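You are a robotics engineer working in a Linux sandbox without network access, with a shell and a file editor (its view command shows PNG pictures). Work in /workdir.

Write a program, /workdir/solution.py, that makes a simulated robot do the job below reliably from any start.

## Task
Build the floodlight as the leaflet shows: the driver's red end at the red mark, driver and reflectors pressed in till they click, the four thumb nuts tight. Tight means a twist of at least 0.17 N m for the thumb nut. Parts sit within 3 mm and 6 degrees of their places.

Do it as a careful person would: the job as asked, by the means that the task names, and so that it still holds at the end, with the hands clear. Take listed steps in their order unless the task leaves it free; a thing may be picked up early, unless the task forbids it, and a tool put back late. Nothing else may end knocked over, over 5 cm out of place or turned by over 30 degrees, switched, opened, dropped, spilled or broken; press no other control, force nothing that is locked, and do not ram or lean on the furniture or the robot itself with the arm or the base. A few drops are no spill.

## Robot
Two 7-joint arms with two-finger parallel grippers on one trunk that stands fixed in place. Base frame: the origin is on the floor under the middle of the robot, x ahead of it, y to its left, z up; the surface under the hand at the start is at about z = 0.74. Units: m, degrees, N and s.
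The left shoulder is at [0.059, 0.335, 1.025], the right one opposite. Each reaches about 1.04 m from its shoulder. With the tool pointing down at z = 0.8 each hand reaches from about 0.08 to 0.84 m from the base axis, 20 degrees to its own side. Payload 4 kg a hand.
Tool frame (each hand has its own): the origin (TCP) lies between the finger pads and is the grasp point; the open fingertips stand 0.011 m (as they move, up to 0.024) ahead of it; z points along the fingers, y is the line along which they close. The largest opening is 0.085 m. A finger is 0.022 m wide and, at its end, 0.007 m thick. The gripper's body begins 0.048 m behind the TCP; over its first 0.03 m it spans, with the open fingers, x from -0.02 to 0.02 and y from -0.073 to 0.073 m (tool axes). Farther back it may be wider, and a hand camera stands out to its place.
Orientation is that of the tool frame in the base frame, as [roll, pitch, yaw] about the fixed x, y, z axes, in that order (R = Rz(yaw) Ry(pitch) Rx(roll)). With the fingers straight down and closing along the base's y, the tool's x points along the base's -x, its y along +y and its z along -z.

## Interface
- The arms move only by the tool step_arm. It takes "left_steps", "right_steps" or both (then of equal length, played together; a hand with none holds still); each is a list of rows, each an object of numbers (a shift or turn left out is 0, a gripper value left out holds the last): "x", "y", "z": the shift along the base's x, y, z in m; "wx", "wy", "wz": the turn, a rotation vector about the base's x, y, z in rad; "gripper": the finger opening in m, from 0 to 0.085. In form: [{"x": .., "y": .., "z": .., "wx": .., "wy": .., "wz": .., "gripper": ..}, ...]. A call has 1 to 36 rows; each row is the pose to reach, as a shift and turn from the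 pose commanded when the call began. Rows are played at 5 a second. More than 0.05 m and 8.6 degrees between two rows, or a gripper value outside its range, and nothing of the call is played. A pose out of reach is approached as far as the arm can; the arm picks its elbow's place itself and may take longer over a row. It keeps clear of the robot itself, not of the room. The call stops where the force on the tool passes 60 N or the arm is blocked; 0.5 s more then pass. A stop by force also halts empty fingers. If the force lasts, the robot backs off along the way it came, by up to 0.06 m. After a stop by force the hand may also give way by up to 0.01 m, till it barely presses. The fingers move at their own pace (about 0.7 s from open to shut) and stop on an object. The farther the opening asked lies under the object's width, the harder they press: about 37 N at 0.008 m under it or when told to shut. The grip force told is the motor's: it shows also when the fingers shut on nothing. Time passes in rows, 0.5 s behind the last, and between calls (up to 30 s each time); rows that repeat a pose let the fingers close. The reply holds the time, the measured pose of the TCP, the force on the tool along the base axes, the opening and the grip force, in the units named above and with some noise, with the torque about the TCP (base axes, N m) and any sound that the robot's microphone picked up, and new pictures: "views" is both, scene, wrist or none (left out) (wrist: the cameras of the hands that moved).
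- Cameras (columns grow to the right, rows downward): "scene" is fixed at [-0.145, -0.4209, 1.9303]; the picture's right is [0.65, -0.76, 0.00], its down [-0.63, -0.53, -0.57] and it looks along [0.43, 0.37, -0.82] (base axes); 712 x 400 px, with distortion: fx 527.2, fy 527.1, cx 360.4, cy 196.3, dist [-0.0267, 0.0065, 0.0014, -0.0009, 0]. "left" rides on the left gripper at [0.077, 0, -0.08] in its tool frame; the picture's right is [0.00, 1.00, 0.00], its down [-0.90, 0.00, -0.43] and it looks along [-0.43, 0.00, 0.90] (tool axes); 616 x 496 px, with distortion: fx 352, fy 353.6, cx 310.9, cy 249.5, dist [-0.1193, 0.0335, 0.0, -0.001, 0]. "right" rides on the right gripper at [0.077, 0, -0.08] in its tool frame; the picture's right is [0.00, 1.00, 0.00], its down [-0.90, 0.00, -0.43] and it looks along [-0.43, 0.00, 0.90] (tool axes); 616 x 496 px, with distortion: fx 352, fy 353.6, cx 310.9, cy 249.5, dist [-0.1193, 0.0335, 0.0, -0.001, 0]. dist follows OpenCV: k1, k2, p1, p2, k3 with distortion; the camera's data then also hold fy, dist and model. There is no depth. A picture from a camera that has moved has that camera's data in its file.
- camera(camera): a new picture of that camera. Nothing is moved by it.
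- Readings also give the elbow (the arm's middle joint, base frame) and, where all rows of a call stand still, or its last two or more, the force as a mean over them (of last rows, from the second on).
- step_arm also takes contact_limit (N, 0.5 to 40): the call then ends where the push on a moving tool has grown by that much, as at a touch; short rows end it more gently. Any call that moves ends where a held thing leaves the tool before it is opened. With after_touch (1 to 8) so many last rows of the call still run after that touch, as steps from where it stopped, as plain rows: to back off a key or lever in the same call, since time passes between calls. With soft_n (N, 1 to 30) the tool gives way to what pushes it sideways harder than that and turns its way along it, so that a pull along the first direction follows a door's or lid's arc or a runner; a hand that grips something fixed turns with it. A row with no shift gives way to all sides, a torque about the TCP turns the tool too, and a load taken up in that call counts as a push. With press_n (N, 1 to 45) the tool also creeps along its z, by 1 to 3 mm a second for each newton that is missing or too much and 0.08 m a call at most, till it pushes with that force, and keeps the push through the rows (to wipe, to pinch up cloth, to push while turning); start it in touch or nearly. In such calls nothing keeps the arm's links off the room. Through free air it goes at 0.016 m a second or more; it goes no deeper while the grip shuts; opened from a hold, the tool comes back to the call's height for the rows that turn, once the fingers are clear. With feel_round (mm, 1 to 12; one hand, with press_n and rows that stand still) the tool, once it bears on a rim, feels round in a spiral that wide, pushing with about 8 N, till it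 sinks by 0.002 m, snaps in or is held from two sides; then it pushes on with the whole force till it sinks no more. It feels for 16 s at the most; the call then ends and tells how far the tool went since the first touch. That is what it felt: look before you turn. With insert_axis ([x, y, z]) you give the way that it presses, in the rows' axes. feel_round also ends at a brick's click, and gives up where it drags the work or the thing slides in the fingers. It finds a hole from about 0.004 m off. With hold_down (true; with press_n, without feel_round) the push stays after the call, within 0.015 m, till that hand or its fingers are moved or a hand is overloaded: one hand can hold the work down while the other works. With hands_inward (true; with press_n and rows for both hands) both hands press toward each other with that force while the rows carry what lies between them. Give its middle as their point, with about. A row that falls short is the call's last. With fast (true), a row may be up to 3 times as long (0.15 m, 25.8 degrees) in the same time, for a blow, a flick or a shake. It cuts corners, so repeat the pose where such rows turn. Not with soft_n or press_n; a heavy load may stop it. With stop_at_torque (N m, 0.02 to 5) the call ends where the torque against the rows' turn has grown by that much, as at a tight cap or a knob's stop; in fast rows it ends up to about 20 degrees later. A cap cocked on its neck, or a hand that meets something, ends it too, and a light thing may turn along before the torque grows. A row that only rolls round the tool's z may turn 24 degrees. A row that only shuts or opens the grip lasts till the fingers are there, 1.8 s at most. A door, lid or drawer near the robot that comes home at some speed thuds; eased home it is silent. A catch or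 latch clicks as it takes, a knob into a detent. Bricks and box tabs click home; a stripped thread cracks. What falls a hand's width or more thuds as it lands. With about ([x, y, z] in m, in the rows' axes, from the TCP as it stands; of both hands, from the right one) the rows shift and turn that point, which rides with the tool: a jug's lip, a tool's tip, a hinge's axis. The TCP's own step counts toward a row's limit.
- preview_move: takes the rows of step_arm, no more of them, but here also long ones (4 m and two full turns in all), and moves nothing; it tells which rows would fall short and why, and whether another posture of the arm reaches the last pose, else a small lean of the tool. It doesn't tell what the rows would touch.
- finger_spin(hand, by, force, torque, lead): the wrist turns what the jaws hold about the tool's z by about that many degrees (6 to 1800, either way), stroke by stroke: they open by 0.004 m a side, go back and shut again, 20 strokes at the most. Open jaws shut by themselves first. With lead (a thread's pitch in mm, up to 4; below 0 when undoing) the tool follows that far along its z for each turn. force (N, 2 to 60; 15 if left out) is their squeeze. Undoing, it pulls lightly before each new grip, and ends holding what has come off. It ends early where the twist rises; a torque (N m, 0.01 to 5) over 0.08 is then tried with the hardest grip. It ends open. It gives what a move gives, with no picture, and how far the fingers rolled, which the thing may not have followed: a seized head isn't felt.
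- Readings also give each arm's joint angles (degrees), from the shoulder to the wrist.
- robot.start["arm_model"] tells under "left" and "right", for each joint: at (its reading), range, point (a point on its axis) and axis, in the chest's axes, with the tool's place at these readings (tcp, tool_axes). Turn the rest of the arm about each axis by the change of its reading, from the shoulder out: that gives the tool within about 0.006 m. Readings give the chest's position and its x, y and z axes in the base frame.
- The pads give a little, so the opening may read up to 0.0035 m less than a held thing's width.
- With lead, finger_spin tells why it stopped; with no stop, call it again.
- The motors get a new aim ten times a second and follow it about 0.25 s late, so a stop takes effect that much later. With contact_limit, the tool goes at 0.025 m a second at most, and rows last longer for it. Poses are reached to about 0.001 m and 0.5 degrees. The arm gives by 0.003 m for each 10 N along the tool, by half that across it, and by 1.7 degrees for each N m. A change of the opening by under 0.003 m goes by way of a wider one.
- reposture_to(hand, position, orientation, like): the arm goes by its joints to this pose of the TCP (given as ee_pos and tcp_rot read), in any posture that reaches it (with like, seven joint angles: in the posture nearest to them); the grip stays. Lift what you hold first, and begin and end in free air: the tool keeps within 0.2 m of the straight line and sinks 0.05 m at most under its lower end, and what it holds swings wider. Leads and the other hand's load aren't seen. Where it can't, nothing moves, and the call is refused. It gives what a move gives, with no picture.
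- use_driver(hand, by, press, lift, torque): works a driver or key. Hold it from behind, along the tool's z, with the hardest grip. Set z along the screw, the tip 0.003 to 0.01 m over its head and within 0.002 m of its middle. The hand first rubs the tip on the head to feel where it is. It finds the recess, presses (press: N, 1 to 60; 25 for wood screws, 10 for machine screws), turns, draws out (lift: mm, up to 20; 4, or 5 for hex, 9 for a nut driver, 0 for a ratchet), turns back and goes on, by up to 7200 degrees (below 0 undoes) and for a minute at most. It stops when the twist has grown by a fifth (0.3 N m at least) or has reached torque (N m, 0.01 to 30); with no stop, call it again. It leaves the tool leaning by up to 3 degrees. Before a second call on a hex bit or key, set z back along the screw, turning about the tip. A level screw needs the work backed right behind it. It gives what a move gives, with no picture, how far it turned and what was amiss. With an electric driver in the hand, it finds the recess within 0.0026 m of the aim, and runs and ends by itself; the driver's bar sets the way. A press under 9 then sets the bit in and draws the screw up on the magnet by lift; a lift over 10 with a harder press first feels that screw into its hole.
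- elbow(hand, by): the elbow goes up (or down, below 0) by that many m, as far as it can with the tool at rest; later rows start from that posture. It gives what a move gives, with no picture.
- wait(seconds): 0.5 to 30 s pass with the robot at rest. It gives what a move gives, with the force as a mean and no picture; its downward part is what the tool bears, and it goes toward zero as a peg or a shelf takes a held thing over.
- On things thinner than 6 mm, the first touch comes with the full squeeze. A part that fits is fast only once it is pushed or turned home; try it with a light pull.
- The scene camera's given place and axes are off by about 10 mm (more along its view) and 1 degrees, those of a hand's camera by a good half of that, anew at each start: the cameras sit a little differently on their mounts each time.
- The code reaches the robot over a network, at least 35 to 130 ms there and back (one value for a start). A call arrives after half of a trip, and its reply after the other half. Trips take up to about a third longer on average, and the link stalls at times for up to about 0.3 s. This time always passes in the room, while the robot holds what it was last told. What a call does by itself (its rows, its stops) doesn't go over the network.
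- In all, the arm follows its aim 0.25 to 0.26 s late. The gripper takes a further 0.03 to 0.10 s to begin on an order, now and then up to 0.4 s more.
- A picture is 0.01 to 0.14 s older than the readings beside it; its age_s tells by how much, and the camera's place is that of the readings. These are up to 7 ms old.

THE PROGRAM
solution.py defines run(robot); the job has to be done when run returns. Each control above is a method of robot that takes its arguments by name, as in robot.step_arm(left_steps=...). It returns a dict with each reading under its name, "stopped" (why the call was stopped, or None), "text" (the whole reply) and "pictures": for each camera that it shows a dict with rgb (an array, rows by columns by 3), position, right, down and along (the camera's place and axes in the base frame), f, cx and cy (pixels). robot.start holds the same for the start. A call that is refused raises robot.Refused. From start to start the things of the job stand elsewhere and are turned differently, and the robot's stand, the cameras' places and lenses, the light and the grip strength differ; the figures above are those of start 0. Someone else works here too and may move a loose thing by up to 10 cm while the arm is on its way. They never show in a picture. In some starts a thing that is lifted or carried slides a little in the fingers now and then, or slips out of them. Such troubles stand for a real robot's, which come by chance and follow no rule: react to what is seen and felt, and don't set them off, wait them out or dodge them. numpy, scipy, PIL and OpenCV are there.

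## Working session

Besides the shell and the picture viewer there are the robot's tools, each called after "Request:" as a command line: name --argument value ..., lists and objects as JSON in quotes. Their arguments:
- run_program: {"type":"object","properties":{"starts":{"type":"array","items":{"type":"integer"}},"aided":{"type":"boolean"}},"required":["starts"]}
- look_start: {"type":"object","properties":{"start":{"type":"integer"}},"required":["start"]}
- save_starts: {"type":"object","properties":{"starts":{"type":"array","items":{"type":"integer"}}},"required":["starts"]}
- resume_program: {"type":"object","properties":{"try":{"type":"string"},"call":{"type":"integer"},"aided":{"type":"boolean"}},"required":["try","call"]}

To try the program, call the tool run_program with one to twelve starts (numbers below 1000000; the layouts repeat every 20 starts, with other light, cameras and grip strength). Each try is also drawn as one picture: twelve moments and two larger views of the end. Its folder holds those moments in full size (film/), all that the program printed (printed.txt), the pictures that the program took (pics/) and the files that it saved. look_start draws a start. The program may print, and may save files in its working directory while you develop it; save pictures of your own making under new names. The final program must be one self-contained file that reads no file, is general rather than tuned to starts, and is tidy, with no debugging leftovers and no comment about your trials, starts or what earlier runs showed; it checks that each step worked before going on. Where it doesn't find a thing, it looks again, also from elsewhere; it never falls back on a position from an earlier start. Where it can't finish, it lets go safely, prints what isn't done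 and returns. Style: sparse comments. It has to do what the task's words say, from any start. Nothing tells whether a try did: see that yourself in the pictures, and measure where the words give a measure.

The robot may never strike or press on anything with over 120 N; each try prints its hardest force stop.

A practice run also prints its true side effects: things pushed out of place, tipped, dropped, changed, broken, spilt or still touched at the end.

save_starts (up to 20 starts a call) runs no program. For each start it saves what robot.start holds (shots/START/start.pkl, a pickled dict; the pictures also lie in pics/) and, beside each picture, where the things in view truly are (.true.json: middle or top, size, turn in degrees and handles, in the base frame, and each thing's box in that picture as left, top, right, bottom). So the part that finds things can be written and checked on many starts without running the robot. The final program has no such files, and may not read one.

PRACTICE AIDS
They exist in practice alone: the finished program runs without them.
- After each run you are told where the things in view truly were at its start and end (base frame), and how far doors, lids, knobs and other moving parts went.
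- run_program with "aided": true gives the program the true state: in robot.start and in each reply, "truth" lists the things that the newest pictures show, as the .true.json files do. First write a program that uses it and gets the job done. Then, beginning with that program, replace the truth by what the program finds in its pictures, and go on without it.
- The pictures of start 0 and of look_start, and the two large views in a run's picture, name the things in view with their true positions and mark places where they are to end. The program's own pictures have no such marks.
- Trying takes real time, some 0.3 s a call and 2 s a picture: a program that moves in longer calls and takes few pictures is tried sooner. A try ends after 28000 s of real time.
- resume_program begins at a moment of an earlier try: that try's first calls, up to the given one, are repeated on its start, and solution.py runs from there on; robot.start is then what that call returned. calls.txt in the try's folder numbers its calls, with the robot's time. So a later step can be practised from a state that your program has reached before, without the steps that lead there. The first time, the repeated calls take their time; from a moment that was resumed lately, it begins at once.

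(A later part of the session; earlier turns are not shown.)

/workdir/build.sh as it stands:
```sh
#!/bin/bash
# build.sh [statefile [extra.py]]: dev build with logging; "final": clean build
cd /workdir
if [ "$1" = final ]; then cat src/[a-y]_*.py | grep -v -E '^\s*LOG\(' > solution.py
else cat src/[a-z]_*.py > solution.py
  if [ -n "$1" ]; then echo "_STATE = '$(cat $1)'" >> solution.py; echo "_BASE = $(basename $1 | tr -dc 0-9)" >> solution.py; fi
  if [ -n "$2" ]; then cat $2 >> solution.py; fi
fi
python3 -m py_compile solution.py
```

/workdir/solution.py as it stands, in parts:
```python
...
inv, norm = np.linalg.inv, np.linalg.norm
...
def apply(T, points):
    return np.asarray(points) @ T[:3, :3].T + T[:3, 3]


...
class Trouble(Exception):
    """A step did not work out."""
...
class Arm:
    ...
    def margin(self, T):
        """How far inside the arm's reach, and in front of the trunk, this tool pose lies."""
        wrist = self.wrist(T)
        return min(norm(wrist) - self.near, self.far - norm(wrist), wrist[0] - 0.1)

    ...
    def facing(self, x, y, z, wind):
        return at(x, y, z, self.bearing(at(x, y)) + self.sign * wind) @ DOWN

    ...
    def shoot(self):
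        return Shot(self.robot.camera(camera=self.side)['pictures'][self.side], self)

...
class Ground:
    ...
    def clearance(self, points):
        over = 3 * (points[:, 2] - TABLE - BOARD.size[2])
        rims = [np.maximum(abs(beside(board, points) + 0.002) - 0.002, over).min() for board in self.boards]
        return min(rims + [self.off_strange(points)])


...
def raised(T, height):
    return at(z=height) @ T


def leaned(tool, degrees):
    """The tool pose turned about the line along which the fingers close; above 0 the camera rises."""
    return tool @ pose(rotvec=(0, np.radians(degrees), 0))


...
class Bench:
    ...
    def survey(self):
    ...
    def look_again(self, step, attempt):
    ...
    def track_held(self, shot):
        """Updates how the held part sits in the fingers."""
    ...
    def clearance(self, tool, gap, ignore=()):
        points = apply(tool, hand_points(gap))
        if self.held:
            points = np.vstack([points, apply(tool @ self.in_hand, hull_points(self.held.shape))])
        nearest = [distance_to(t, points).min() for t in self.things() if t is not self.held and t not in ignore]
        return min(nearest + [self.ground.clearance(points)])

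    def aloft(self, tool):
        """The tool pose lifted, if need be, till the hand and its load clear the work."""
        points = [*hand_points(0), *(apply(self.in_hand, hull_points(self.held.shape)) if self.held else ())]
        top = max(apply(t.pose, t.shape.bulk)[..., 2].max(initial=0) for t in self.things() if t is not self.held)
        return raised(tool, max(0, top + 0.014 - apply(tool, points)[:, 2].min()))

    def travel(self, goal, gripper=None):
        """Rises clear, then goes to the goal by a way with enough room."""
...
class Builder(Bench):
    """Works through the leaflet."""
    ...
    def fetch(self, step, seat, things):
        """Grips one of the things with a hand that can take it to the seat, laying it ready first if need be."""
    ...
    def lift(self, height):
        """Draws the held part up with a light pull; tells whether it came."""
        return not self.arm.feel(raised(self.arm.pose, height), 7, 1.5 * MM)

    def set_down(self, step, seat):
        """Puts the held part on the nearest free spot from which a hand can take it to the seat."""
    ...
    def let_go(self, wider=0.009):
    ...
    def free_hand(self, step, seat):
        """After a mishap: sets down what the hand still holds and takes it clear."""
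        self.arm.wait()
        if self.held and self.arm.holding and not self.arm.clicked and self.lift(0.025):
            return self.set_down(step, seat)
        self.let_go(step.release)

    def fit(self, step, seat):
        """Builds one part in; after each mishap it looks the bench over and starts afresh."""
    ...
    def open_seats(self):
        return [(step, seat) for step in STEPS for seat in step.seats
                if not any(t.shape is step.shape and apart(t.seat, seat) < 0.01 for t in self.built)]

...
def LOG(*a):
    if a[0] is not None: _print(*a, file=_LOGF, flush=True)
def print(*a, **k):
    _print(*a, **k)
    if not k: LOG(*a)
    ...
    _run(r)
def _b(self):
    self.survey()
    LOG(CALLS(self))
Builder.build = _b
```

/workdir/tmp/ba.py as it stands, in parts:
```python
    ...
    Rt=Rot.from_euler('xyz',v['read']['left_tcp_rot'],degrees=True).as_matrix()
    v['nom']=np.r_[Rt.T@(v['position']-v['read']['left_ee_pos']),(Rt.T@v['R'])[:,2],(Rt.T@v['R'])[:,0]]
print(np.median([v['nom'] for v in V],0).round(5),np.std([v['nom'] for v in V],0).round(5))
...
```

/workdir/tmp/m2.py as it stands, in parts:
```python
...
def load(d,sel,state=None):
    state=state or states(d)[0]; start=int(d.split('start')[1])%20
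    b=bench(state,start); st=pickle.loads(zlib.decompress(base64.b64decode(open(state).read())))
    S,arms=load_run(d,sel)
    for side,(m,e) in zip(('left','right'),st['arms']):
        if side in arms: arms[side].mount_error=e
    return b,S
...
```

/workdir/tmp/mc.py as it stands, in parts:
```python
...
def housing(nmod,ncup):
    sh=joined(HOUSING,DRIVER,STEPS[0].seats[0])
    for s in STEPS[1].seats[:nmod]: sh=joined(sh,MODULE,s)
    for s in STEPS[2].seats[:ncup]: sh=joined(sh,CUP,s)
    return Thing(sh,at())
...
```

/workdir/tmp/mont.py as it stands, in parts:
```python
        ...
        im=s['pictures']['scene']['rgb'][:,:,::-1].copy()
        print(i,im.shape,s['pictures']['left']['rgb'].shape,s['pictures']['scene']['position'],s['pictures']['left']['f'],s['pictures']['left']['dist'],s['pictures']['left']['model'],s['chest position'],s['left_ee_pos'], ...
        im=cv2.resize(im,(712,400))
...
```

```bash
cd /workdir/tmp; python3 - <<'EOF'
import pickle
kinds={2:5,5:5,8:5,3:1,6:1,12:1,7:2,13:2,15:2,17:0}
K=[]
for n,k in kinds.items():
    s=pickle.load(open(f'/workdir/shots/{n}/start.pkl','rb')); K.append((list(map(float,s['left_ee_pos']))+list(map(float,s['right_ee_pos'])),n,k))
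print(K)
open('x_drop.py','w').write('_K = '+repr(K)+'''
def _b(self):
    me = np.r_[self.robot.start['left_ee_pos'], self.robot.start['right_ee_pos']]
    _, n, kind = min(_K, key=lambda k: norm(me - k[0]))
    rng = np.random.default_rng(n + _SEED)
    self.survey()
    seats = self.open_seats()
    for k in {0: [], 1: [0, 1], 2: [0, 1, 2, 3, 4], 5: [7, 8]}[kind]:
        self.fit(*seats[k])
    step, seat = seats[{0: 0, 1: 2, 2: 5, 5: 9}[kind]]
    fails, first, rest = 0, True, []
    while self.robot.n < 620 + 120 * (fails > 0) and fails < 6:
        try:
            if not first:
                self.free_hand(step, seat)
                self.look_again(step, fails)
            first = False
            things = [t for t in self.loose if t.shape is step.shape and all(norm(t.middle - p) > 0.012 for p in rest)]
            if not things:
                raise Trouble('not seen')
            self.fetch(step, seat, things)
            if not self.lift(0.02):
                raise Trouble('not free')
            self.track_held(self.arm.shoot())
            rest = [t.middle for t in self.loose if t.shape is step.shape and t is not self.held]
            print('GOT', step.shape.name, 'after', fails, 'call', self.robot.n)
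            fails = 0
            if self.robot.n > 590:
                self.set_down(step, seat)
                break
            self.failed_grips = []
            for _ in range(200):
                xy = rng.uniform((-.11, -.085), (.11, .1)) if kind == 5 else rng.uniform((-.1, -.075), (.1, .085))
                p = apply(self.housing.pose, (*xy, 0))
                tool = self.aloft(leaned(self.arm.facing(*p, rng.uniform(60, 240)), rng.uniform(-20, 30)))
                if self.arm.margin(tool) > 0.02 and self.arm.margin(raised(tool, .08)) > 0.02 and self.clearance(tool, 0.06) > 0.01:
                    break
            self.travel(raised(tool, rng.uniform(0, .02)))
            LOG('DROP', xy * 1000, self.robot.n)
            self.let_go(0.014)
        except (Trouble, self.robot.Refused) as t:
            fails += 1
            print(f'- {t}'[:60])
Builder.build = _b
_SEED = 0
''')
EOF
cd ..; ./build.sh; cat tmp/x_drop.py >> solution.py; python3 -m py_compile solution.py; cp -r src tmp/src_042
```

```text
[([0.4406, 0.1323, 1.072, 0.4341, -0.1518, 1.0765], 2, 5), ([0.4261, 0.1728, 1.0725, 0.424, -0.1782, 1.0907], 5, 5), ([0.3762, -0.0069, 0.9955, 0.4716, -0.6019, 1.0142], 8, 5), ([0.4838, 0.2476, 1.0528, 0.4294, -0.1642, 1.0944], 3, 1), ([0.5, 0.2128, 1.0027, 0.4257, -0.1736, 1.0974], 6, 1), ([0.415, 0.1986, 1.096, 0.4234, -0.1792, 1.0653], 12, 1), ([0.5429, 0.021, 1.0819, 0.4462, -0.3107, 1.0585], 7, 2), ([0.5115, 0.183, 1.014, 0.4328, -0.1555, 1.0766], 13, 2), ([0.5371, 0.0823, 1.0191, 0.5208, -0.428, 0.9989], 15, 2), ([0.4678, 0.2768, 1.0543, 0.4309, -0.1604, 1.0787], 17, 0)]
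```

Request:
run_program --starts '[2,5,8,3,6,12,7,13,15,17]'

```text
start 2: the program ran to its end; ended at 2709 s after 882 calls; force stops 0; side effects: none; picture: runs/042_start2/film.png
truly, at the start (base frame, m): floodlight housing middle [0.408, 0.238, 0.772], turned 10.0 degrees; led module middle [0.487, -0.012, 0.759], turned -94.0 degrees; led module middle [0.482, -0.084, 0.759], turned -94.0 degrees; led module middle [0.476, -0.155, 0.759], turned -94.0 degrees; seal frame middle [0.4, 0.512, 0.76], turned -91.0 degrees; glazed cover middle [0.564, 0.51, 0.778], turned -91.0 degrees; led driver middle [0.553, -0.089, 0.758], turned -94.0 degrees; reflector cup middle [0.582, 0.093, 0.749], turned -88.0 degrees; reflector cup middle [0.469, 0.083, 0.749], turned 32.0 degrees; reflector cup middle [0.393, -0.206, 0.749], turned 47.0 degrees; thumb nut middle [0.385, 0.085, 0.748], turned -131.0 degrees; thumb nut middle [0.318, -0.04, 0.754], turned 140.0 degrees; thumb nut middle [0.332, -0.1, 0.754], turned 86.0 degrees; thumb nut middle [0.399, -0.127, 0.754], turned -88.0 degrees; floodlight parts board middle [0.442, -0.081, 0.747], turned -94.0 degrees; address label middle [0.595, -0.345, 0.815], turned -90.0 degrees
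truly, at the end (base frame, m): floodlight housing middle [0.407, 0.238, 0.772], turned 10.0 degrees; led module middle [0.487, -0.012, 0.759], turned -94.0 degrees; led module middle [0.482, -0.084, 0.759], turned -94.0 degrees; led module middle [0.476, -0.155, 0.759], turned -94.0 degrees; seal frame middle [0.409, 0.223, 0.788], turned 10.0 degrees; glazed cover middle [0.41, 0.225, 0.811], turned 10.0 degrees; led driver middle [0.553, -0.089, 0.758], turned -94.0 degrees; reflector cup middle [0.582, 0.093, 0.749], turned -88.0 degrees; reflector cup middle [0.469, 0.083, 0.749], turned 32.0 degrees; thumb nut middle [0.357, 0.093, 0.752], turned -155.0 degrees; red banana plug middle [0.519, -0.66, 0.746], turned 0.0 degrees; red banana plug middle [0.561, -0.66, 0.746], turned 0.0 degrees; red patch lead middle [0.54, -0.773, 0.742]; address label middle [0.595, -0.345, 0.815], turned -90.0 degrees
GOT thumb nut after 0 call 134
GOT thumb nut after 0 call 260
GOT thumb nut after 0 call 355
- no hand can take the thumb nut to its seat
- no hand can take the thumb nut to its seat
Not done: driver, LED module, LED module, LED module, reflector, reflector, reflector, thumb nut, thumb nut, thumb nut, thumb nut.

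start 5: the program ran to its end; ended at 2339 s after 812 calls; force stops 0; side effects: none; picture: runs/042_start5/film.png
truly, at the start (base frame, m): floodlight housing middle [0.505, 0.195, 0.772], turned -111.0 degrees; led module middle [0.495, 0.007, 0.759], turned -90.0 degrees; led module middle [0.495, -0.065, 0.759], turned -90.0 degrees; led module middle [0.495, -0.137, 0.759], turned -90.0 degrees; seal frame middle [0.381, 0.505, 0.76], turned -95.0 degrees; glazed cover middle [0.599, 0.572, 0.774], turned 60.0 degrees; led driver middle [0.598, -0.117, 0.758], turned 95.0 degrees; reflector cup middle [0.331, 0.196, 0.749], turned -155.0 degrees; reflector cup middle [0.572, 0.025, 0.755], turned 111.0 degrees; reflector cup middle [0.331, -0.233, 0.749], turned -144.0 degrees; thumb nut middle [0.304, 0.025, 0.754], turned 50.0 degrees; thumb nut middle [0.305, -0.077, 0.754], turned 41.0 degrees; thumb nut middle [0.347, -0.092, 0.754], turned 90.0 degrees; thumb nut middle [0.41, -0.24, 0.748], turned 140.0 degrees; address label middle [0.595, -0.345, 0.815], turned -90.0 degrees; floodlight parts board middle [0.455, -0.065, 0.747], turned -90.0 degrees
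truly, at the end (base frame, m): floodlight housing middle [0.505, 0.195, 0.772], turned -111.0 degrees; led module middle [0.495, 0.007, 0.759], turned -90.0 degrees; led module middle [0.495, -0.065, 0.759], turned -90.0 degrees; led module middle [0.495, -0.137, 0.759], turned -90.0 degrees; seal frame middle [0.492, 0.2, 0.788], turned -111.0 degrees; glazed cover middle [0.491, 0.2, 0.811], turned 69.0 degrees; led driver middle [0.598, -0.117, 0.758], turned 95.0 degrees; reflector cup middle [0.331, 0.196, 0.749], turned -155.0 degrees; reflector cup middle [0.572, 0.025, 0.755], turned 111.0 degrees; reflector cup middle [0.331, -0.233, 0.749], turned -144.0 degrees; thumb nut middle [0.304, 0.025, 0.754], turned 50.0 degrees; thumb nut middle [0.305, -0.077, 0.754], turned 41.0 degrees; thumb nut middle [0.347, -0.092, 0.754], turned 90.0 degrees; thumb nut middle [0.515, 0.168, 0.808], turned 160.0 degrees; floodlight cover board middle [0.457, 0.499, 0.749], turned -95.0 degrees; red banana plug middle [0.519, -0.661, 0.746], turned 0.0 degrees
GOT thumb nut after 0 call 128
GOT thumb nut after 0 call 206
- not seen
- not seen
- not seen
- not seen
- not seen
- not seen
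Not done: driver, LED module, LED module, LED module, reflector, reflector, reflector, thumb nut, thumb nut, thumb nut, thumb nut.

start 8: the program ran to its end; ended at 1736 s after 640 calls; force stops 0; side effects: none; picture: runs/042_start8/film.png
truly, at the start (base frame, m): floodlight housing middle [0.34, 0.032, 0.772], turned -76.0 degrees; led module middle [0.445, -0.143, 0.759], turned -90.0 degrees; led module middle [0.445, -0.215, 0.759], turned -90.0 degrees; led module middle [0.445, -0.287, 0.759], turned -90.0 degrees; seal frame middle [0.321, 0.337, 0.76], turned -93.0 degrees; glazed cover middle [0.484, 0.329, 0.778], turned -93.0 degrees; led driver middle [0.506, -0.185, 0.758], turned 83.0 degrees; reflector cup middle [0.57, 0.093, 0.749], turned -40.0 degrees; reflector cup middle [0.513, -0.366, 0.749], turned 166.0 degrees; reflector cup middle [0.41, -0.366, 0.749], turned 100.0 degrees; thumb nut middle [0.23, -0.152, 0.75], turned 165.0 degrees; thumb nut middle [0.252, -0.218, 0.754], turned -33.0 degrees; thumb nut middle [0.29, -0.268, 0.754], turned -95.0 degrees; thumb nut middle [0.315, -0.427, 0.748], turned 170.0 degrees; address label middle [0.545, -0.495, 0.815], turned -90.0 degrees; label feeder middle [0.571, -0.495, 0.777], turned -90.0 degrees
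truly, at the end (base frame, m): floodlight housing middle [0.34, 0.032, 0.772], turned -76.0 degrees; led module middle [0.445, -0.143, 0.759], turned -90.0 degrees; led module middle [0.445, -0.215, 0.759], turned -90.0 degrees; led module middle [0.445, -0.287, 0.759], turned -90.0 degrees; seal frame middle [0.327, 0.028, 0.788], turned -75.0 degrees; glazed cover middle [0.327, 0.028, 0.811], turned -75.0 degrees; led driver middle [0.506, -0.185, 0.758], turned 83.0 degrees; reflector cup middle [0.41, -0.366, 0.749], turned 100.0 degrees; thumb nut middle [0.308, -0.291, 0.754], turned -72.0 degrees; thumb nut middle [0.315, -0.427, 0.748], turned 170.0 degrees; address label middle [0.545, -0.495, 0.815], turned -90.0 degrees; label feeder middle [0.571, -0.495, 0.777], turned -90.0 degrees; red banana plug middle [0.469, -0.811, 0.746], turned 0.0 degrees; floodlight cover board middle [0.397, 0.334, 0.749], turned -93.0 degrees; red banana plug middle [0.511, -0.811, 0.746], turned 0.0 degrees; blue tape gun middle [0.614, -0.655, 0.769], turned 0.0 degrees
Looking again: the left hand lost its part.
GOT thumb nut after 0 call 184
- the left arm fell short of a pose
- the left arm fell short of a pose
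- not seen
- the left arm fell short of a pose
- the left arm fell short of a pose
GOT thumb nut after 5 call 630
Not done: driver, LED module, LED module, LED module, reflector, reflector, reflector, thumb nut, thumb nut, thumb nut, thumb nut.

start 3: the program ran to its end; ended at 2775 s after 810 calls; force stops 0; side effects: none; picture: runs/042_start3/film.png
truly, at the start (base frame, m): floodlight housing middle [0.466, 0.202, 0.772], turned -110.0 degrees; led module middle [0.434, 0.007, 0.759], turned -92.0 degrees; led module middle [0.431, -0.065, 0.759], turned -92.0 degrees; led module middle [0.429, -0.137, 0.759], turned -92.0 degrees; seal frame middle [0.326, 0.478, 0.76], turned -79.0 degrees; glazed cover middle [0.487, 0.509, 0.778], turned -79.0 degrees; led driver middle [0.602, -0.055, 0.752], turned 107.0 degrees; reflector cup middle [0.359, -0.282, 0.749], turned -84.0 degrees; reflector cup middle [0.362, 0.008, 0.755], turned -69.0 degrees; reflector cup middle [0.498, -0.051, 0.755], turned -34.0 degrees; thumb nut middle [0.249, 0.235, 0.748], turned -61.0 degrees; thumb nut middle [0.296, 0.015, 0.754], turned -178.0 degrees; thumb nut middle [0.251, -0.025, 0.754], turned -56.0 degrees; thumb nut middle [0.349, -0.122, 0.754], turned -158.0 degrees; address label middle [0.545, -0.345, 0.815], turned -90.0 degrees; floodlight leaflet middle [0.761, 0.201, 0.873], turned -87.0 degrees
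truly, at the end (base frame, m): floodlight housing middle [0.467, 0.202, 0.772], turned -110.0 degrees; led module middle [0.45, 0.262, 0.763], turned -110.0 degrees; led module middle [0.431, -0.065, 0.759], turned -92.0 degrees; led module middle [0.394, 0.2, 0.777], turned -110.0 degrees; seal frame middle [0.326, 0.478, 0.76], turned -79.0 degrees; glazed cover middle [0.487, 0.509, 0.778], turned -79.0 degrees; led driver middle [0.487, 0.195, 0.77], turned -110.0 degrees; reflector cup middle [0.359, -0.282, 0.749], turned -84.0 degrees; reflector cup middle [0.362, 0.008, 0.755], turned -69.0 degrees; reflector cup middle [0.498, -0.051, 0.755], turned -34.0 degrees; thumb nut middle [0.249, 0.235, 0.748], turned -61.0 degrees; thumb nut middle [0.296, 0.015, 0.754], turned -178.0 degrees; thumb nut middle [0.251, -0.025, 0.754], turned -56.0 degrees; thumb nut middle [0.349, -0.122, 0.754], turned -158.0 degrees; floodlight cover board middle [0.401, 0.493, 0.749], turned -79.0 degrees; red banana plug middle [0.469, -0.661, 0.746], turned 0.0 degrees
Looking again: the driver is no longer between the fingers.
GOT LED module after 0 call 178
- the left arm fell short of a pose
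- not seen
- the left arm fell short of a pose
- not seen
- not seen
- the left arm fell short of a pose
Not done: LED module, LED module, reflector, reflector, reflector, seal frame, cover, thumb nut, thumb nut, thumb nut, thumb nut.

start 6: the program ran to its end; ended at 2380 s after 823 calls; force stops 0; side effects: none; picture: runs/042_start6/film.png
truly, at the start (base frame, m): floodlight housing middle [0.437, 0.195, 0.772], turned 178.0 degrees; led module middle [0.545, -0.043, 0.759], turned -90.0 degrees; led module middle [0.545, -0.115, 0.759], turned -90.0 degrees; led module middle [0.545, -0.187, 0.759], turned -90.0 degrees; seal frame middle [0.429, 0.415, 0.76], turned -90.0 degrees; glazed cover middle [0.634, 0.367, 0.777], turned -90.0 degrees; led driver middle [0.617, -0.115, 0.758], turned -90.0 degrees; reflector cup middle [0.717, -0.138, 0.749], turned -92.0 degrees; reflector cup middle [0.488, -0.203, 0.755], turned -171.0 degrees; reflector cup middle [0.433, 0.066, 0.749], turned -11.0 degrees; thumb nut middle [0.354, 0.031, 0.748], turned 9.0 degrees; thumb nut middle [0.461, -0.042, 0.754], turned -140.0 degrees; thumb nut middle [0.327, -0.142, 0.748], turned 58.0 degrees; thumb nut middle [0.404, -0.169, 0.754], turned -45.0 degrees; floodlight cover board middle [0.505, 0.415, 0.749], turned -90.0 degrees; floodlight parts board middle [0.505, -0.115, 0.747], turned -90.0 degrees
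truly, at the end (base frame, m): floodlight housing middle [0.436, 0.195, 0.772], turned 177.0 degrees; led module middle [0.488, 0.229, 0.763], turned -3.0 degrees; led module middle [0.597, 0.076, 0.745], turned 94.0 degrees; led module middle [0.545, -0.187, 0.759], turned -90.0 degrees; seal frame middle [0.429, 0.415, 0.76], turned -90.0 degrees; glazed cover middle [0.634, 0.367, 0.777], turned -90.0 degrees; led driver middle [0.435, 0.173, 0.77], turned 178.0 degrees; reflector cup middle [0.717, -0.138, 0.749], turned -92.0 degrees; reflector cup middle [0.488, -0.203, 0.755], turned -171.0 degrees; reflector cup middle [0.433, 0.066, 0.749], turned -11.0 degrees; thumb nut middle [0.354, 0.031, 0.748], turned 9.0 degrees; thumb nut middle [0.461, -0.042, 0.754], turned -140.0 degrees; thumb nut middle [0.327, -0.142, 0.748], turned 58.0 degrees; thumb nut middle [0.404, -0.169, 0.754], turned -45.0 degrees; floodlight cover board middle [0.505, 0.415, 0.749], turned -90.0 degrees; red banana plug middle [0.569, -0.71, 0.746], turned 0.0 degrees
GOT LED module after 0 call 144
GOT LED module after 0 call 222
GOT LED module after 0 call 281
GOT LED module after 0 call 425
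- the fingers met something beside the LED module
- no hand can take the LED module to its seat
GOT LED module after 2 call 814
Not done: LED module, LED module, reflector, reflector, reflector, seal frame, cover, thumb nut, thumb nut, thumb nut, thumb nut.

start 12: the program ran to its end; ended at 1859 s after 648 calls; force stops 0; side effects: none; picture: runs/042_start12/film.png
truly, at the start (base frame, m): floodlight housing middle [0.546, 0.185, 0.772], turned -89.0 degrees; led module middle [0.545, 0.007, 0.759], turned -90.0 degrees; led module middle [0.545, -0.065, 0.759], turned -90.0 degrees; led module middle [0.545, -0.137, 0.759], turned -90.0 degrees; seal frame middle [0.409, 0.451, 0.76], turned -90.0 degrees; glazed cover middle [0.601, 0.413, 0.778], turned 86.0 degrees; led driver middle [0.61, -0.026, 0.758], turned 84.0 degrees; reflector cup middle [0.402, -0.251, 0.749], turned -16.0 degrees; reflector cup middle [0.609, -0.22, 0.749], turned 38.0 degrees; reflector cup middle [0.363, -0.022, 0.755], turned -65.0 degrees; thumb nut middle [0.465, 0.032, 0.754], turned 145.0 degrees; thumb nut middle [0.468, -0.065, 0.754], turned -23.0 degrees; thumb nut middle [0.426, -0.089, 0.754], turned 4.0 degrees; thumb nut middle [0.484, -0.22, 0.748], turned -112.0 degrees; floodlight parts board middle [0.505, -0.065, 0.747], turned -90.0 degrees; address label middle [0.645, -0.345, 0.815], turned -90.0 degrees
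truly, at the end (base frame, m): floodlight housing middle [0.546, 0.185, 0.772], turned -88.0 degrees; led module middle [0.508, 0.233, 0.763], turned -89.0 degrees; led module middle [0.388, 0.171, 0.745], turned -86.0 degrees; led module middle [0.545, -0.137, 0.759], turned -90.0 degrees; seal frame middle [0.409, 0.451, 0.76], turned -90.0 degrees; glazed cover middle [0.601, 0.416, 0.778], turned 83.0 degrees; led driver middle [0.568, 0.185, 0.77], turned -88.0 degrees; reflector cup middle [0.402, -0.251, 0.749], turned -16.0 degrees; reflector cup middle [0.609, -0.22, 0.749], turned 38.0 degrees; reflector cup middle [0.363, -0.022, 0.755], turned -65.0 degrees; thumb nut middle [0.465, 0.032, 0.754], turned 145.0 degrees; thumb nut middle [0.468, -0.065, 0.754], turned -23.0 degrees; thumb nut middle [0.426, -0.089, 0.754], turned 4.0 degrees; thumb nut middle [0.484, -0.22, 0.748], turned -112.0 degrees; floodlight cover board middle [0.485, 0.452, 0.749], turned -90.0 degrees; red banana plug middle [0.569, -0.66, 0.746], turned 0.0 degrees
GOT LED module after 0 call 142
GOT LED module after 0 call 226
- the left hand lost its part
GOT LED module after 1 call 271
- the LED module does not come free
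GOT LED module after 1 call 469
GOT LED module after 0 call 639
Not done: LED module, LED module, reflector, reflector, reflector, seal frame, cover, thumb nut, thumb nut, thumb nut, thumb nut.

start 7: the program ran to its end; ended at 2029 s after 710 calls; force stops 0; side effects: none; picture: runs/042_start7/film.png
truly, at the start (base frame, m): floodlight housing middle [0.542, 0.06, 0.772], turned -19.0 degrees; led module middle [0.545, -0.143, 0.759], turned -90.0 degrees; led module middle [0.545, -0.215, 0.759], turned -90.0 degrees; led module middle [0.545, -0.287, 0.759], turned -90.0 degrees; seal frame middle [0.433, 0.338, 0.76], turned -92.0 degrees; glazed cover middle [0.653, 0.394, 0.777], turned 177.0 degrees; led driver middle [0.631, -0.254, 0.758], turned 115.0 degrees; reflector cup middle [0.425, -0.428, 0.749], turned -62.0 degrees; reflector cup middle [0.511, -0.4, 0.749], turned -53.0 degrees; reflector cup middle [0.469, -0.287, 0.755], turned 90.0 degrees; thumb nut middle [0.327, -0.022, 0.748], turned -124.0 degrees; thumb nut middle [0.447, -0.118, 0.754], turned 36.0 degrees; thumb nut middle [0.42, -0.244, 0.754], turned -110.0 degrees; thumb nut middle [0.397, -0.296, 0.754], turned 90.0 degrees; floodlight parts board middle [0.505, -0.215, 0.747], turned -90.0 degrees; address label middle [0.645, -0.495, 0.815], turned -90.0 degrees
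truly, at the end (base frame, m): floodlight housing middle [0.541, 0.06, 0.772], turned -19.0 degrees; led module middle [0.482, 0.043, 0.763], turned -19.0 degrees; led module middle [0.529, 0.027, 0.763], turned -20.0 degrees; led module middle [0.575, 0.009, 0.763], turned -20.0 degrees; seal frame middle [0.433, 0.338, 0.76], turned -92.0 degrees; glazed cover middle [0.653, 0.394, 0.777], turned 177.0 degrees; led driver middle [0.548, 0.081, 0.77], turned -20.0 degrees; reflector cup middle [0.425, -0.428, 0.749], turned -62.0 degrees; reflector cup middle [0.482, 0.043, 0.776], turned 55.0 degrees; reflector cup middle [0.659, -0.037, 0.749], turned 107.0 degrees; thumb nut middle [0.327, -0.022, 0.748], turned -124.0 degrees; thumb nut middle [0.447, -0.119, 0.754], turned 36.0 degrees; thumb nut middle [0.42, -0.244, 0.754], turned -110.0 degrees; thumb nut middle [0.397, -0.296, 0.754], turned 90.0 degrees; address label middle [0.645, -0.495, 0.815], turned -90.0 degrees
GOT reflector after 0 call 242
GOT reflector after 0 call 399
GOT reflector after 0 call 482
GOT reflector after 0 call 569
GOT reflector after 0 call 701
Not done: reflector, reflector, seal frame, cover, thumb nut, thumb nut, thumb nut, thumb nut.

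start 13: the program ran to its end; ended at 2187 s after 766 calls; force stops 0; side effects: none; picture: runs/042_start13/film.png
truly, at the start (base frame, m): floodlight housing middle [0.495, 0.176, 0.772], turned -85.0 degrees; led module middle [0.495, 0.007, 0.759], turned -90.0 degrees; led module middle [0.495, -0.065, 0.759], turned -90.0 degrees; led module middle [0.495, -0.137, 0.759], turned -90.0 degrees; seal frame middle [0.369, 0.502, 0.76], turned -89.0 degrees; glazed cover middle [0.561, 0.468, 0.778], turned -78.0 degrees; led driver middle [0.567, -0.065, 0.758], turned -90.0 degrees; reflector cup middle [0.316, 0.106, 0.749], turned 33.0 degrees; reflector cup middle [0.285, -0.204, 0.749], turned -96.0 degrees; reflector cup middle [0.356, 0.021, 0.755], turned -129.0 degrees; thumb nut middle [0.289, 0.168, 0.748], turned -90.0 degrees; thumb nut middle [0.347, -0.038, 0.754], turned 90.0 degrees; thumb nut middle [0.389, -0.078, 0.754], turned 72.0 degrees; thumb nut middle [0.277, -0.138, 0.748], turned 178.0 degrees; floodlight leaflet middle [0.787, 0.229, 0.873], turned -89.0 degrees; floodlight parts board middle [0.455, -0.065, 0.747], turned -90.0 degrees
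truly, at the end (base frame, m): floodlight housing middle [0.495, 0.177, 0.772], turned -85.0 degrees; led module middle [0.462, 0.124, 0.763], turned -85.0 degrees; seal frame middle [0.369, 0.502, 0.76], turned -89.0 degrees; glazed cover middle [0.561, 0.468, 0.778], turned -78.0 degrees; led driver middle [0.516, 0.179, 0.77], turned -85.0 degrees; reflector cup middle [0.521, 0.099, 0.778], turned -164.0 degrees; thumb nut middle [0.289, 0.168, 0.748], turned -90.0 degrees; floodlight cover board middle [0.445, 0.503, 0.749], turned -89.0 degrees; red banana plug middle [0.519, -0.66, 0.746], turned 0.0 degrees; red banana plug middle [0.561, -0.66, 0.746], turned 0.0 degrees; red patch lead middle [0.54, -0.773, 0.742]; address label middle [0.595, -0.345, 0.815], turned -90.0 degrees
GOT reflector after 0 call 265
- the reflector is no longer between the fingers
GOT reflector after 1 call 423
- the reflector is no longer between the fingers
- not seen
- the left arm fell short of a pose
Not done: reflector, reflector, seal frame, cover, thumb nut, thumb nut, thumb nut, thumb nut.

start 15: the program ran to its end; ended at 2385 s after 758 calls; force stops 0; side effects: none; picture: runs/042_start15/film.png
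truly, at the start (base frame, m): floodlight housing middle [0.507, 0.035, 0.772], turned -175.0 degrees; led module middle [0.496, -0.136, 0.759], turned -91.0 degrees; led module middle [0.495, -0.208, 0.759], turned -91.0 degrees; led module middle [0.493, -0.28, 0.759], turned -91.0 degrees; seal frame middle [0.384, 0.323, 0.76], turned -85.0 degrees; glazed cover middle [0.547, 0.337, 0.778], turned -85.0 degrees; led driver middle [0.587, -0.178, 0.758], turned -74.0 degrees; reflector cup middle [0.71, -0.214, 0.749], turned -11.0 degrees; reflector cup middle [0.453, -0.431, 0.749], turned -25.0 degrees; reflector cup middle [0.423, -0.362, 0.749], turned 11.0 degrees; thumb nut middle [0.398, -0.136, 0.754], turned -144.0 degrees; thumb nut middle [0.347, -0.178, 0.754], turned 89.0 degrees; thumb nut middle [0.386, -0.238, 0.754], turned -75.0 degrees; thumb nut middle [0.356, -0.414, 0.748], turned -125.0 degrees; address label middle [0.595, -0.495, 0.815], turned -90.0 degrees; label feeder middle [0.621, -0.495, 0.777], turned -90.0 degrees
truly, at the end (base frame, m): floodlight housing middle [0.507, 0.035, 0.772], turned -175.0 degrees; led module middle [0.554, 0.075, 0.763], turned 5.0 degrees; led module middle [0.504, 0.07, 0.763], turned 5.0 degrees; led module middle [0.454, 0.066, 0.763], turned 5.0 degrees; seal frame middle [0.384, 0.323, 0.76], turned -85.0 degrees; glazed cover middle [0.547, 0.337, 0.778], turned -85.0 degrees; led driver middle [0.509, 0.013, 0.77], turned -175.0 degrees; reflector cup middle [0.71, -0.214, 0.749], turned -11.0 degrees; reflector cup middle [0.554, 0.075, 0.776], turned 114.0 degrees; reflector cup middle [0.583, 0.01, 0.777], turned 45.0 degrees; thumb nut middle [0.398, -0.136, 0.754], turned -144.0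 degrees; thumb nut middle [0.347, -0.178, 0.754], turned 89.0 degrees; thumb nut middle [0.386, -0.238, 0.754], turned -75.0 degrees; thumb nut middle [0.356, -0.414, 0.748], turned -125.0 degrees; address label middle [0.595, -0.495, 0.815], turned -90.0 degrees; label feeder middle [0.621, -0.495, 0.777], turned -90.0 degrees
GOT reflector after 0 call 239
GOT reflector after 0 call 298
- not seen
- not seen
- the reflector is no longer between the fingers
- the reflector is no longer between the fingers
Not done: reflector, reflector, seal frame, cover, thumb nut, thumb nut, thumb nut, thumb nut.

start 17: the program ran to its end; ended at 2119 s after 679 calls; force stops 0; side effects: none; picture: runs/042_start17/film.png
truly, at the start (base frame, m): floodlight housing middle [0.481, 0.262, 0.772], turned 2.0 degrees; led module middle [0.495, 0.057, 0.759], turned -90.0 degrees; led module middle [0.495, -0.015, 0.759], turned -90.0 degrees; led module middle [0.495, -0.087, 0.759], turned -90.0 degrees; seal frame middle [0.364, 0.518, 0.76], turned -84.0 degrees; glazed cover middle [0.568, 0.498, 0.778], turned -85.0 degrees; led driver middle [0.572, 0.019, 0.758], turned -48.0 degrees; reflector cup middle [0.341, -0.188, 0.749], turned 39.0 degrees; reflector cup middle [0.429, 0.058, 0.755], turned 164.0 degrees; reflector cup middle [0.561, -0.099, 0.755], turned -177.0 degrees; thumb nut middle [0.336, 0.135, 0.748], turned 56.0 degrees; thumb nut middle [0.338, 0.048, 0.754], turned -65.0 degrees; thumb nut middle [0.347, -0.042, 0.754], turned 90.0 degrees; thumb nut middle [0.474, -0.166, 0.748], turned 53.0 degrees; address label middle [0.595, -0.295, 0.815], turned -90.0 degrees; floodlight parts board middle [0.455, -0.015, 0.747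], turned -90.0 degrees
truly, at the end (base frame, m): floodlight housing middle [0.481, 0.262, 0.772], turned 2.0 degrees; led module middle [0.495, 0.057, 0.759], turned -90.0 degrees; led module middle [0.495, -0.015, 0.759], turned -90.0 degrees; led module middle [0.495, -0.087, 0.759], turned -90.0 degrees; seal frame middle [0.364, 0.518, 0.76], turned -84.0 degrees; glazed cover middle [0.568, 0.498, 0.778], turned -85.0 degrees; led driver middle [0.419, 0.76, 0.788], turned 98.0 degrees; reflector cup middle [0.341, -0.188, 0.749], turned 39.0 degrees; reflector cup middle [0.429, 0.058, 0.755], turned 164.0 degrees; reflector cup middle [0.561, -0.099, 0.755], turned -177.0 degrees; thumb nut middle [0.336, 0.135, 0.748], turned 56.0 degrees; thumb nut middle [0.338, 0.048, 0.754], turned -65.0 degrees; thumb nut middle [0.347, -0.042, 0.754], turned 90.0 degrees; thumb nut middle [0.474, -0.166, 0.748], turned 53.0 degrees; floodlight cover board middle [0.44, 0.526, 0.749], turned -84.0 degrees; red banana plug middle [0.519, -0.611, 0.746], turned 0.0 degrees
GOT driver after 0 call 68
- the left arm fell short of a pose
- the driver is not where it was left
- not seen
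- the left arm fell short of a pose
- the driver is not where it was left
- the left arm fell short of a pose
Not done: driver, LED module, LED module, LED module, reflector, reflector, reflector, seal frame, cover, thumb nut, thumb nut, thumb nut, thumb nut.
```

```bash
cd /workdir; for s in 8 3 17 13; do echo "== $s"; grep -E "reach" runs/042_start$s/calls_full.txt | cut -c1-420; done
```

```text
== 8
232 520.2 step_arm left {'left_steps': 31} [0.2014, 0.4055, 0.8819] [179.6, -15.0, -57.8] [-0.2, 0.2, 0.1] [0.0, -0.01, 0.0] 0.0853 0.0 [-128.3, 23.1, -90.5, 145.0, 13.5, 37.9, 84.4] None ['left hand out of reach, approached as far as the arm can: row 7 (row 7: joint 4 at its end (1 is at the shoulder); short by 0.002 m and 7.0 degrees)']
299 716.5 step_arm left {'left_steps': 19} [0.2469, 0.3654, 0.8855] [179.7, -13.0, -51.6] [-0.5, -0.2, 0.8] [0.02, -0.02, -0.01] 0.0853 0.0 [-112.6, 16.3, -91.7, 144.8, 7.2, 32.3, 67.0] None ['left hand out of reach, approached as far as the arm can: row 7 (row 7: joint 4 at its end (1 is at the shoulder); short by 0.003 m and 4.0 degrees)']
455 1176.2 step_arm left {'left_steps': 33} [0.2319, 0.2882, 0.8809] [179.8, -14.1, -90.0] [0.8, -0.2, 0.2] [-0.03, 0.0, 0.01] 0.0853 0.1 [-85.1, 19.6, -88.1, 144.9, 9.8, 34.3, 79.1] None ['left hand out of reach, approached as far as the arm can: row 8 (row 8: joint 4 at its end (1 is at the shoulder); short by 0.002 m and 7.0 degrees)']
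516 1363.7 step_arm left {'left_steps': 26} [0.2162, 0.5613, 0.8799] [-180.0, 13.7, -99.5] [0.2, 0.4, 0.0] [0.02, 0.03, 0.0] 0.0853 0.0 [-176.4, -12.5, -114.6, 139.7, -17.3, 23.0, 174.7] None ['left hand out of reach, approached as far as the arm can: row 21 (row 21: joint 1, 7 at its end (1 is at the shoulder); short by 0.032 m and 1.0 degrees)']
== 3
265 745.9 step_arm left {'left_steps': 33} [0.2228, 0.3321, 0.8803] [179.4, -15.2, -84.9] [0.0, 0.2, 0.0] [-0.01, 0.01, -0.02] 0.0853 0.1 [-99.5, 21.6, -87.3, 144.8, 10.8, 37.1, 88.1] None ['left hand out of reach, approached as far as the arm can: row 7 (row 7: joint 4 at its end (1 is at the shoulder); short by 0.001 m and 7.0 degrees)']
473 1493.6 step_arm left {'left_steps': 31} [0.1929, 0.4267, 0.8825] [179.6, -14.2, -46.9] [0.1, 0.0, 1.0] [-0.01, -0.02, -0.01] 0.0853 0.1 [-136.9, 20.3, -90.0, 145.0, 10.3, 36.8, 85.2] None ['left hand out of reach, approached as far as the arm can: row 7 (row 7: joint 4 at its end (1 is at the shoulder); short by 0.002 m and 4.0 degrees)']
807 2767.2 step_arm left {'left_steps': 31} [0.1943, 0.4246, 0.8828] [179.6, -14.4, -47.6] [0.8, 0.3, -0.2] [0.01, -0.02, 0.01] 0.0853 0.0 [-136.0, 22.2, -91.4, 145.0, 13.1, 37.3, 81.4] None ['left hand out of reach, approached as far as the arm can: row 7 (row 7: joint 4 at its end (1 is at the shoulder); short by 0.002 m and 4.0 degrees)']
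== 17
180 559.8 step_arm left {'left_steps': 15} [0.2591, 0.5118, 0.8763] [-180.0, -7.9, -62.6] [-0.1, -0.2, -0.4] [0.02, 0.01, -0.03] 0.0852 0.1 [-175.2, -41.2, -90.9, 128.6, -49.3, 69.4, 175.3] None ['left hand out of reach, approached as far as the arm can: row 9 (row 9: joint 1, 7 at its end (1 is at the shoulder); short by 0.009 m and 7.0 degrees)']
494 1527.2 step_arm left {'left_steps': 35} [0.4339, 0.5919, 0.881] [179.7, 14.9, -111.8] [0.1, -0.7, 0.7] [0.01, 0.0, 0.0] 0.0852 0.0 [-175.2, -33.5, -127.2, 110.4, -31.5, 38.0, 175.0] None ['left hand out of reach, approached as far as the arm can: row 29 (row 29: joint 1, 7 at its end (1 is at the shoulder); short by 0.004 m and 2.0 degrees)']
498 1534.6 step_arm left {'left_steps': 7} [0.4337, 0.5898, 1.02] [179.8, 3.3, -111.6] [-0.3, -0.4, 0.2] [-0.03, 0.02, 0.03] 0.0852 0.0 [-175.2, -32.0, -112.7, 86.2, -29.1, 78.2, 175.3] None ['left hand out of reach, approached as far as the arm can: row 5 (row 5: joint 1, 7 at its end (1 is at the shoulder); short by 0.018 m and 3.0 degrees)']
676 2111.0 step_arm left {'left_steps': 15} [0.2585, 0.5012, 0.8752] [179.9, -9.4, -62.4] [0.5, 0.7, 0.0] [-0.02, -0.03, 0.01] 0.0854 0.0 [-175.3, -40.0, -91.7, 129.6, -48.9, 69.2, 175.2] None ['left hand out of reach, approached as far as the arm can: row 9 (row 9: joint 1, 7 at its end (1 is at the shoulder); short by 0.006 m and 5.0 degrees)']
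== 13
763 2179.9 step_arm left {'left_steps': 19} [0.3421, 0.5261, 0.8923] [-180.0, -11.6, -71.6] [-0.1, 0.0, -0.1] [0.01, -0.01, 0.03] 0.0848 0.2 [-175.3, -50.9, -91.3, 113.8, -54.7, 85.9, 175.2] None ['left hand out of reach, approached as far as the arm can: row 13 (row 13: joint 1, 7 at its end (1 is at the shoulder); short by 0.006 m and 7.0 degrees)']
```

```bash
cd /workdir; for s in 8 3 17 ; do echo "== $s"; sed -n '/DROP/,$p' runs/042_start$s/log.txt | grep -E "DROP|turning|drag|^- |GOT|set down|gap|examined.*(0\.[6-9]|1\.)[0-9]* \(" | sed 's/np.float64//; s/array//; s/\[[0-9]*, [0-9, ]*\]//' | cut -c1-130; done
```

```text
== 8
DROP [-38.1  97.6] 185
- the left arm fell short of a pose
- the left arm fell short of a pose
- not seen
- the left arm fell short of a pose
- the left arm fell short of a pose
  gap 0.0245 31.2 [ 0.1 -0.1 -0.6]
GOT thumb nut after 5 call 630
  set down 1.43 [ 308. -292.  746.]
== 3
DROP [ 46.9 -56.8] 179
  examined [453.6 206.8 768.2]  0.62 (23, ([393.6, 200.2, 770.9]), '')
- the left arm fell short of a pose
  examined [393.  202.1 766.6]  0.62 (87, ([390. , 202.2, 785. ]), '')
- not seen
  examined [392.5 200.9 771.1]  0.6 (87, ([389.8, 202.2, 788.7]), '')
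- the left arm fell short of a pose
- not seen
- not seen
- the left arm fell short of a pose
== 17
DROP [ 69.  -49.2] 69
  examined [481.7 247.7 767.4]  0.69 (158, ([548.4, 225.4, 785.8]), '')
- the left arm fell short of a pose
  examined [481.9 247.6 767.3]  0.75 (159, ([545.6, 226.7, 785.5]), '')
  turning left 3.27 lean 15 ((53.86859048816167), 2) waist [ 8.   0.  16.6] open 0.034 room 0.0076
  gap 0.0237 34.3 [-0.7  0.3  0.8]
  set down 0.69 [472.6 719.8 794.1]
- the driver is not where it was left
- not seen
- the left arm fell short of a pose
  examined [417.8 686.7 753. ]  1.05 (90, ([419.6, 687.8, 752.8]), '')
  turning left 2.69 lean 32 ((57.963025382936706), 2) waist [-0.   0.  16.6] open 0.034 room 0.0293
  gap 0.0239 35.0 [-0.3 -0.4  1.1]
  set down 0.97 [429.2 756.3 794.1]
- the driver is not where it was left
- the left arm fell short of a pose
```

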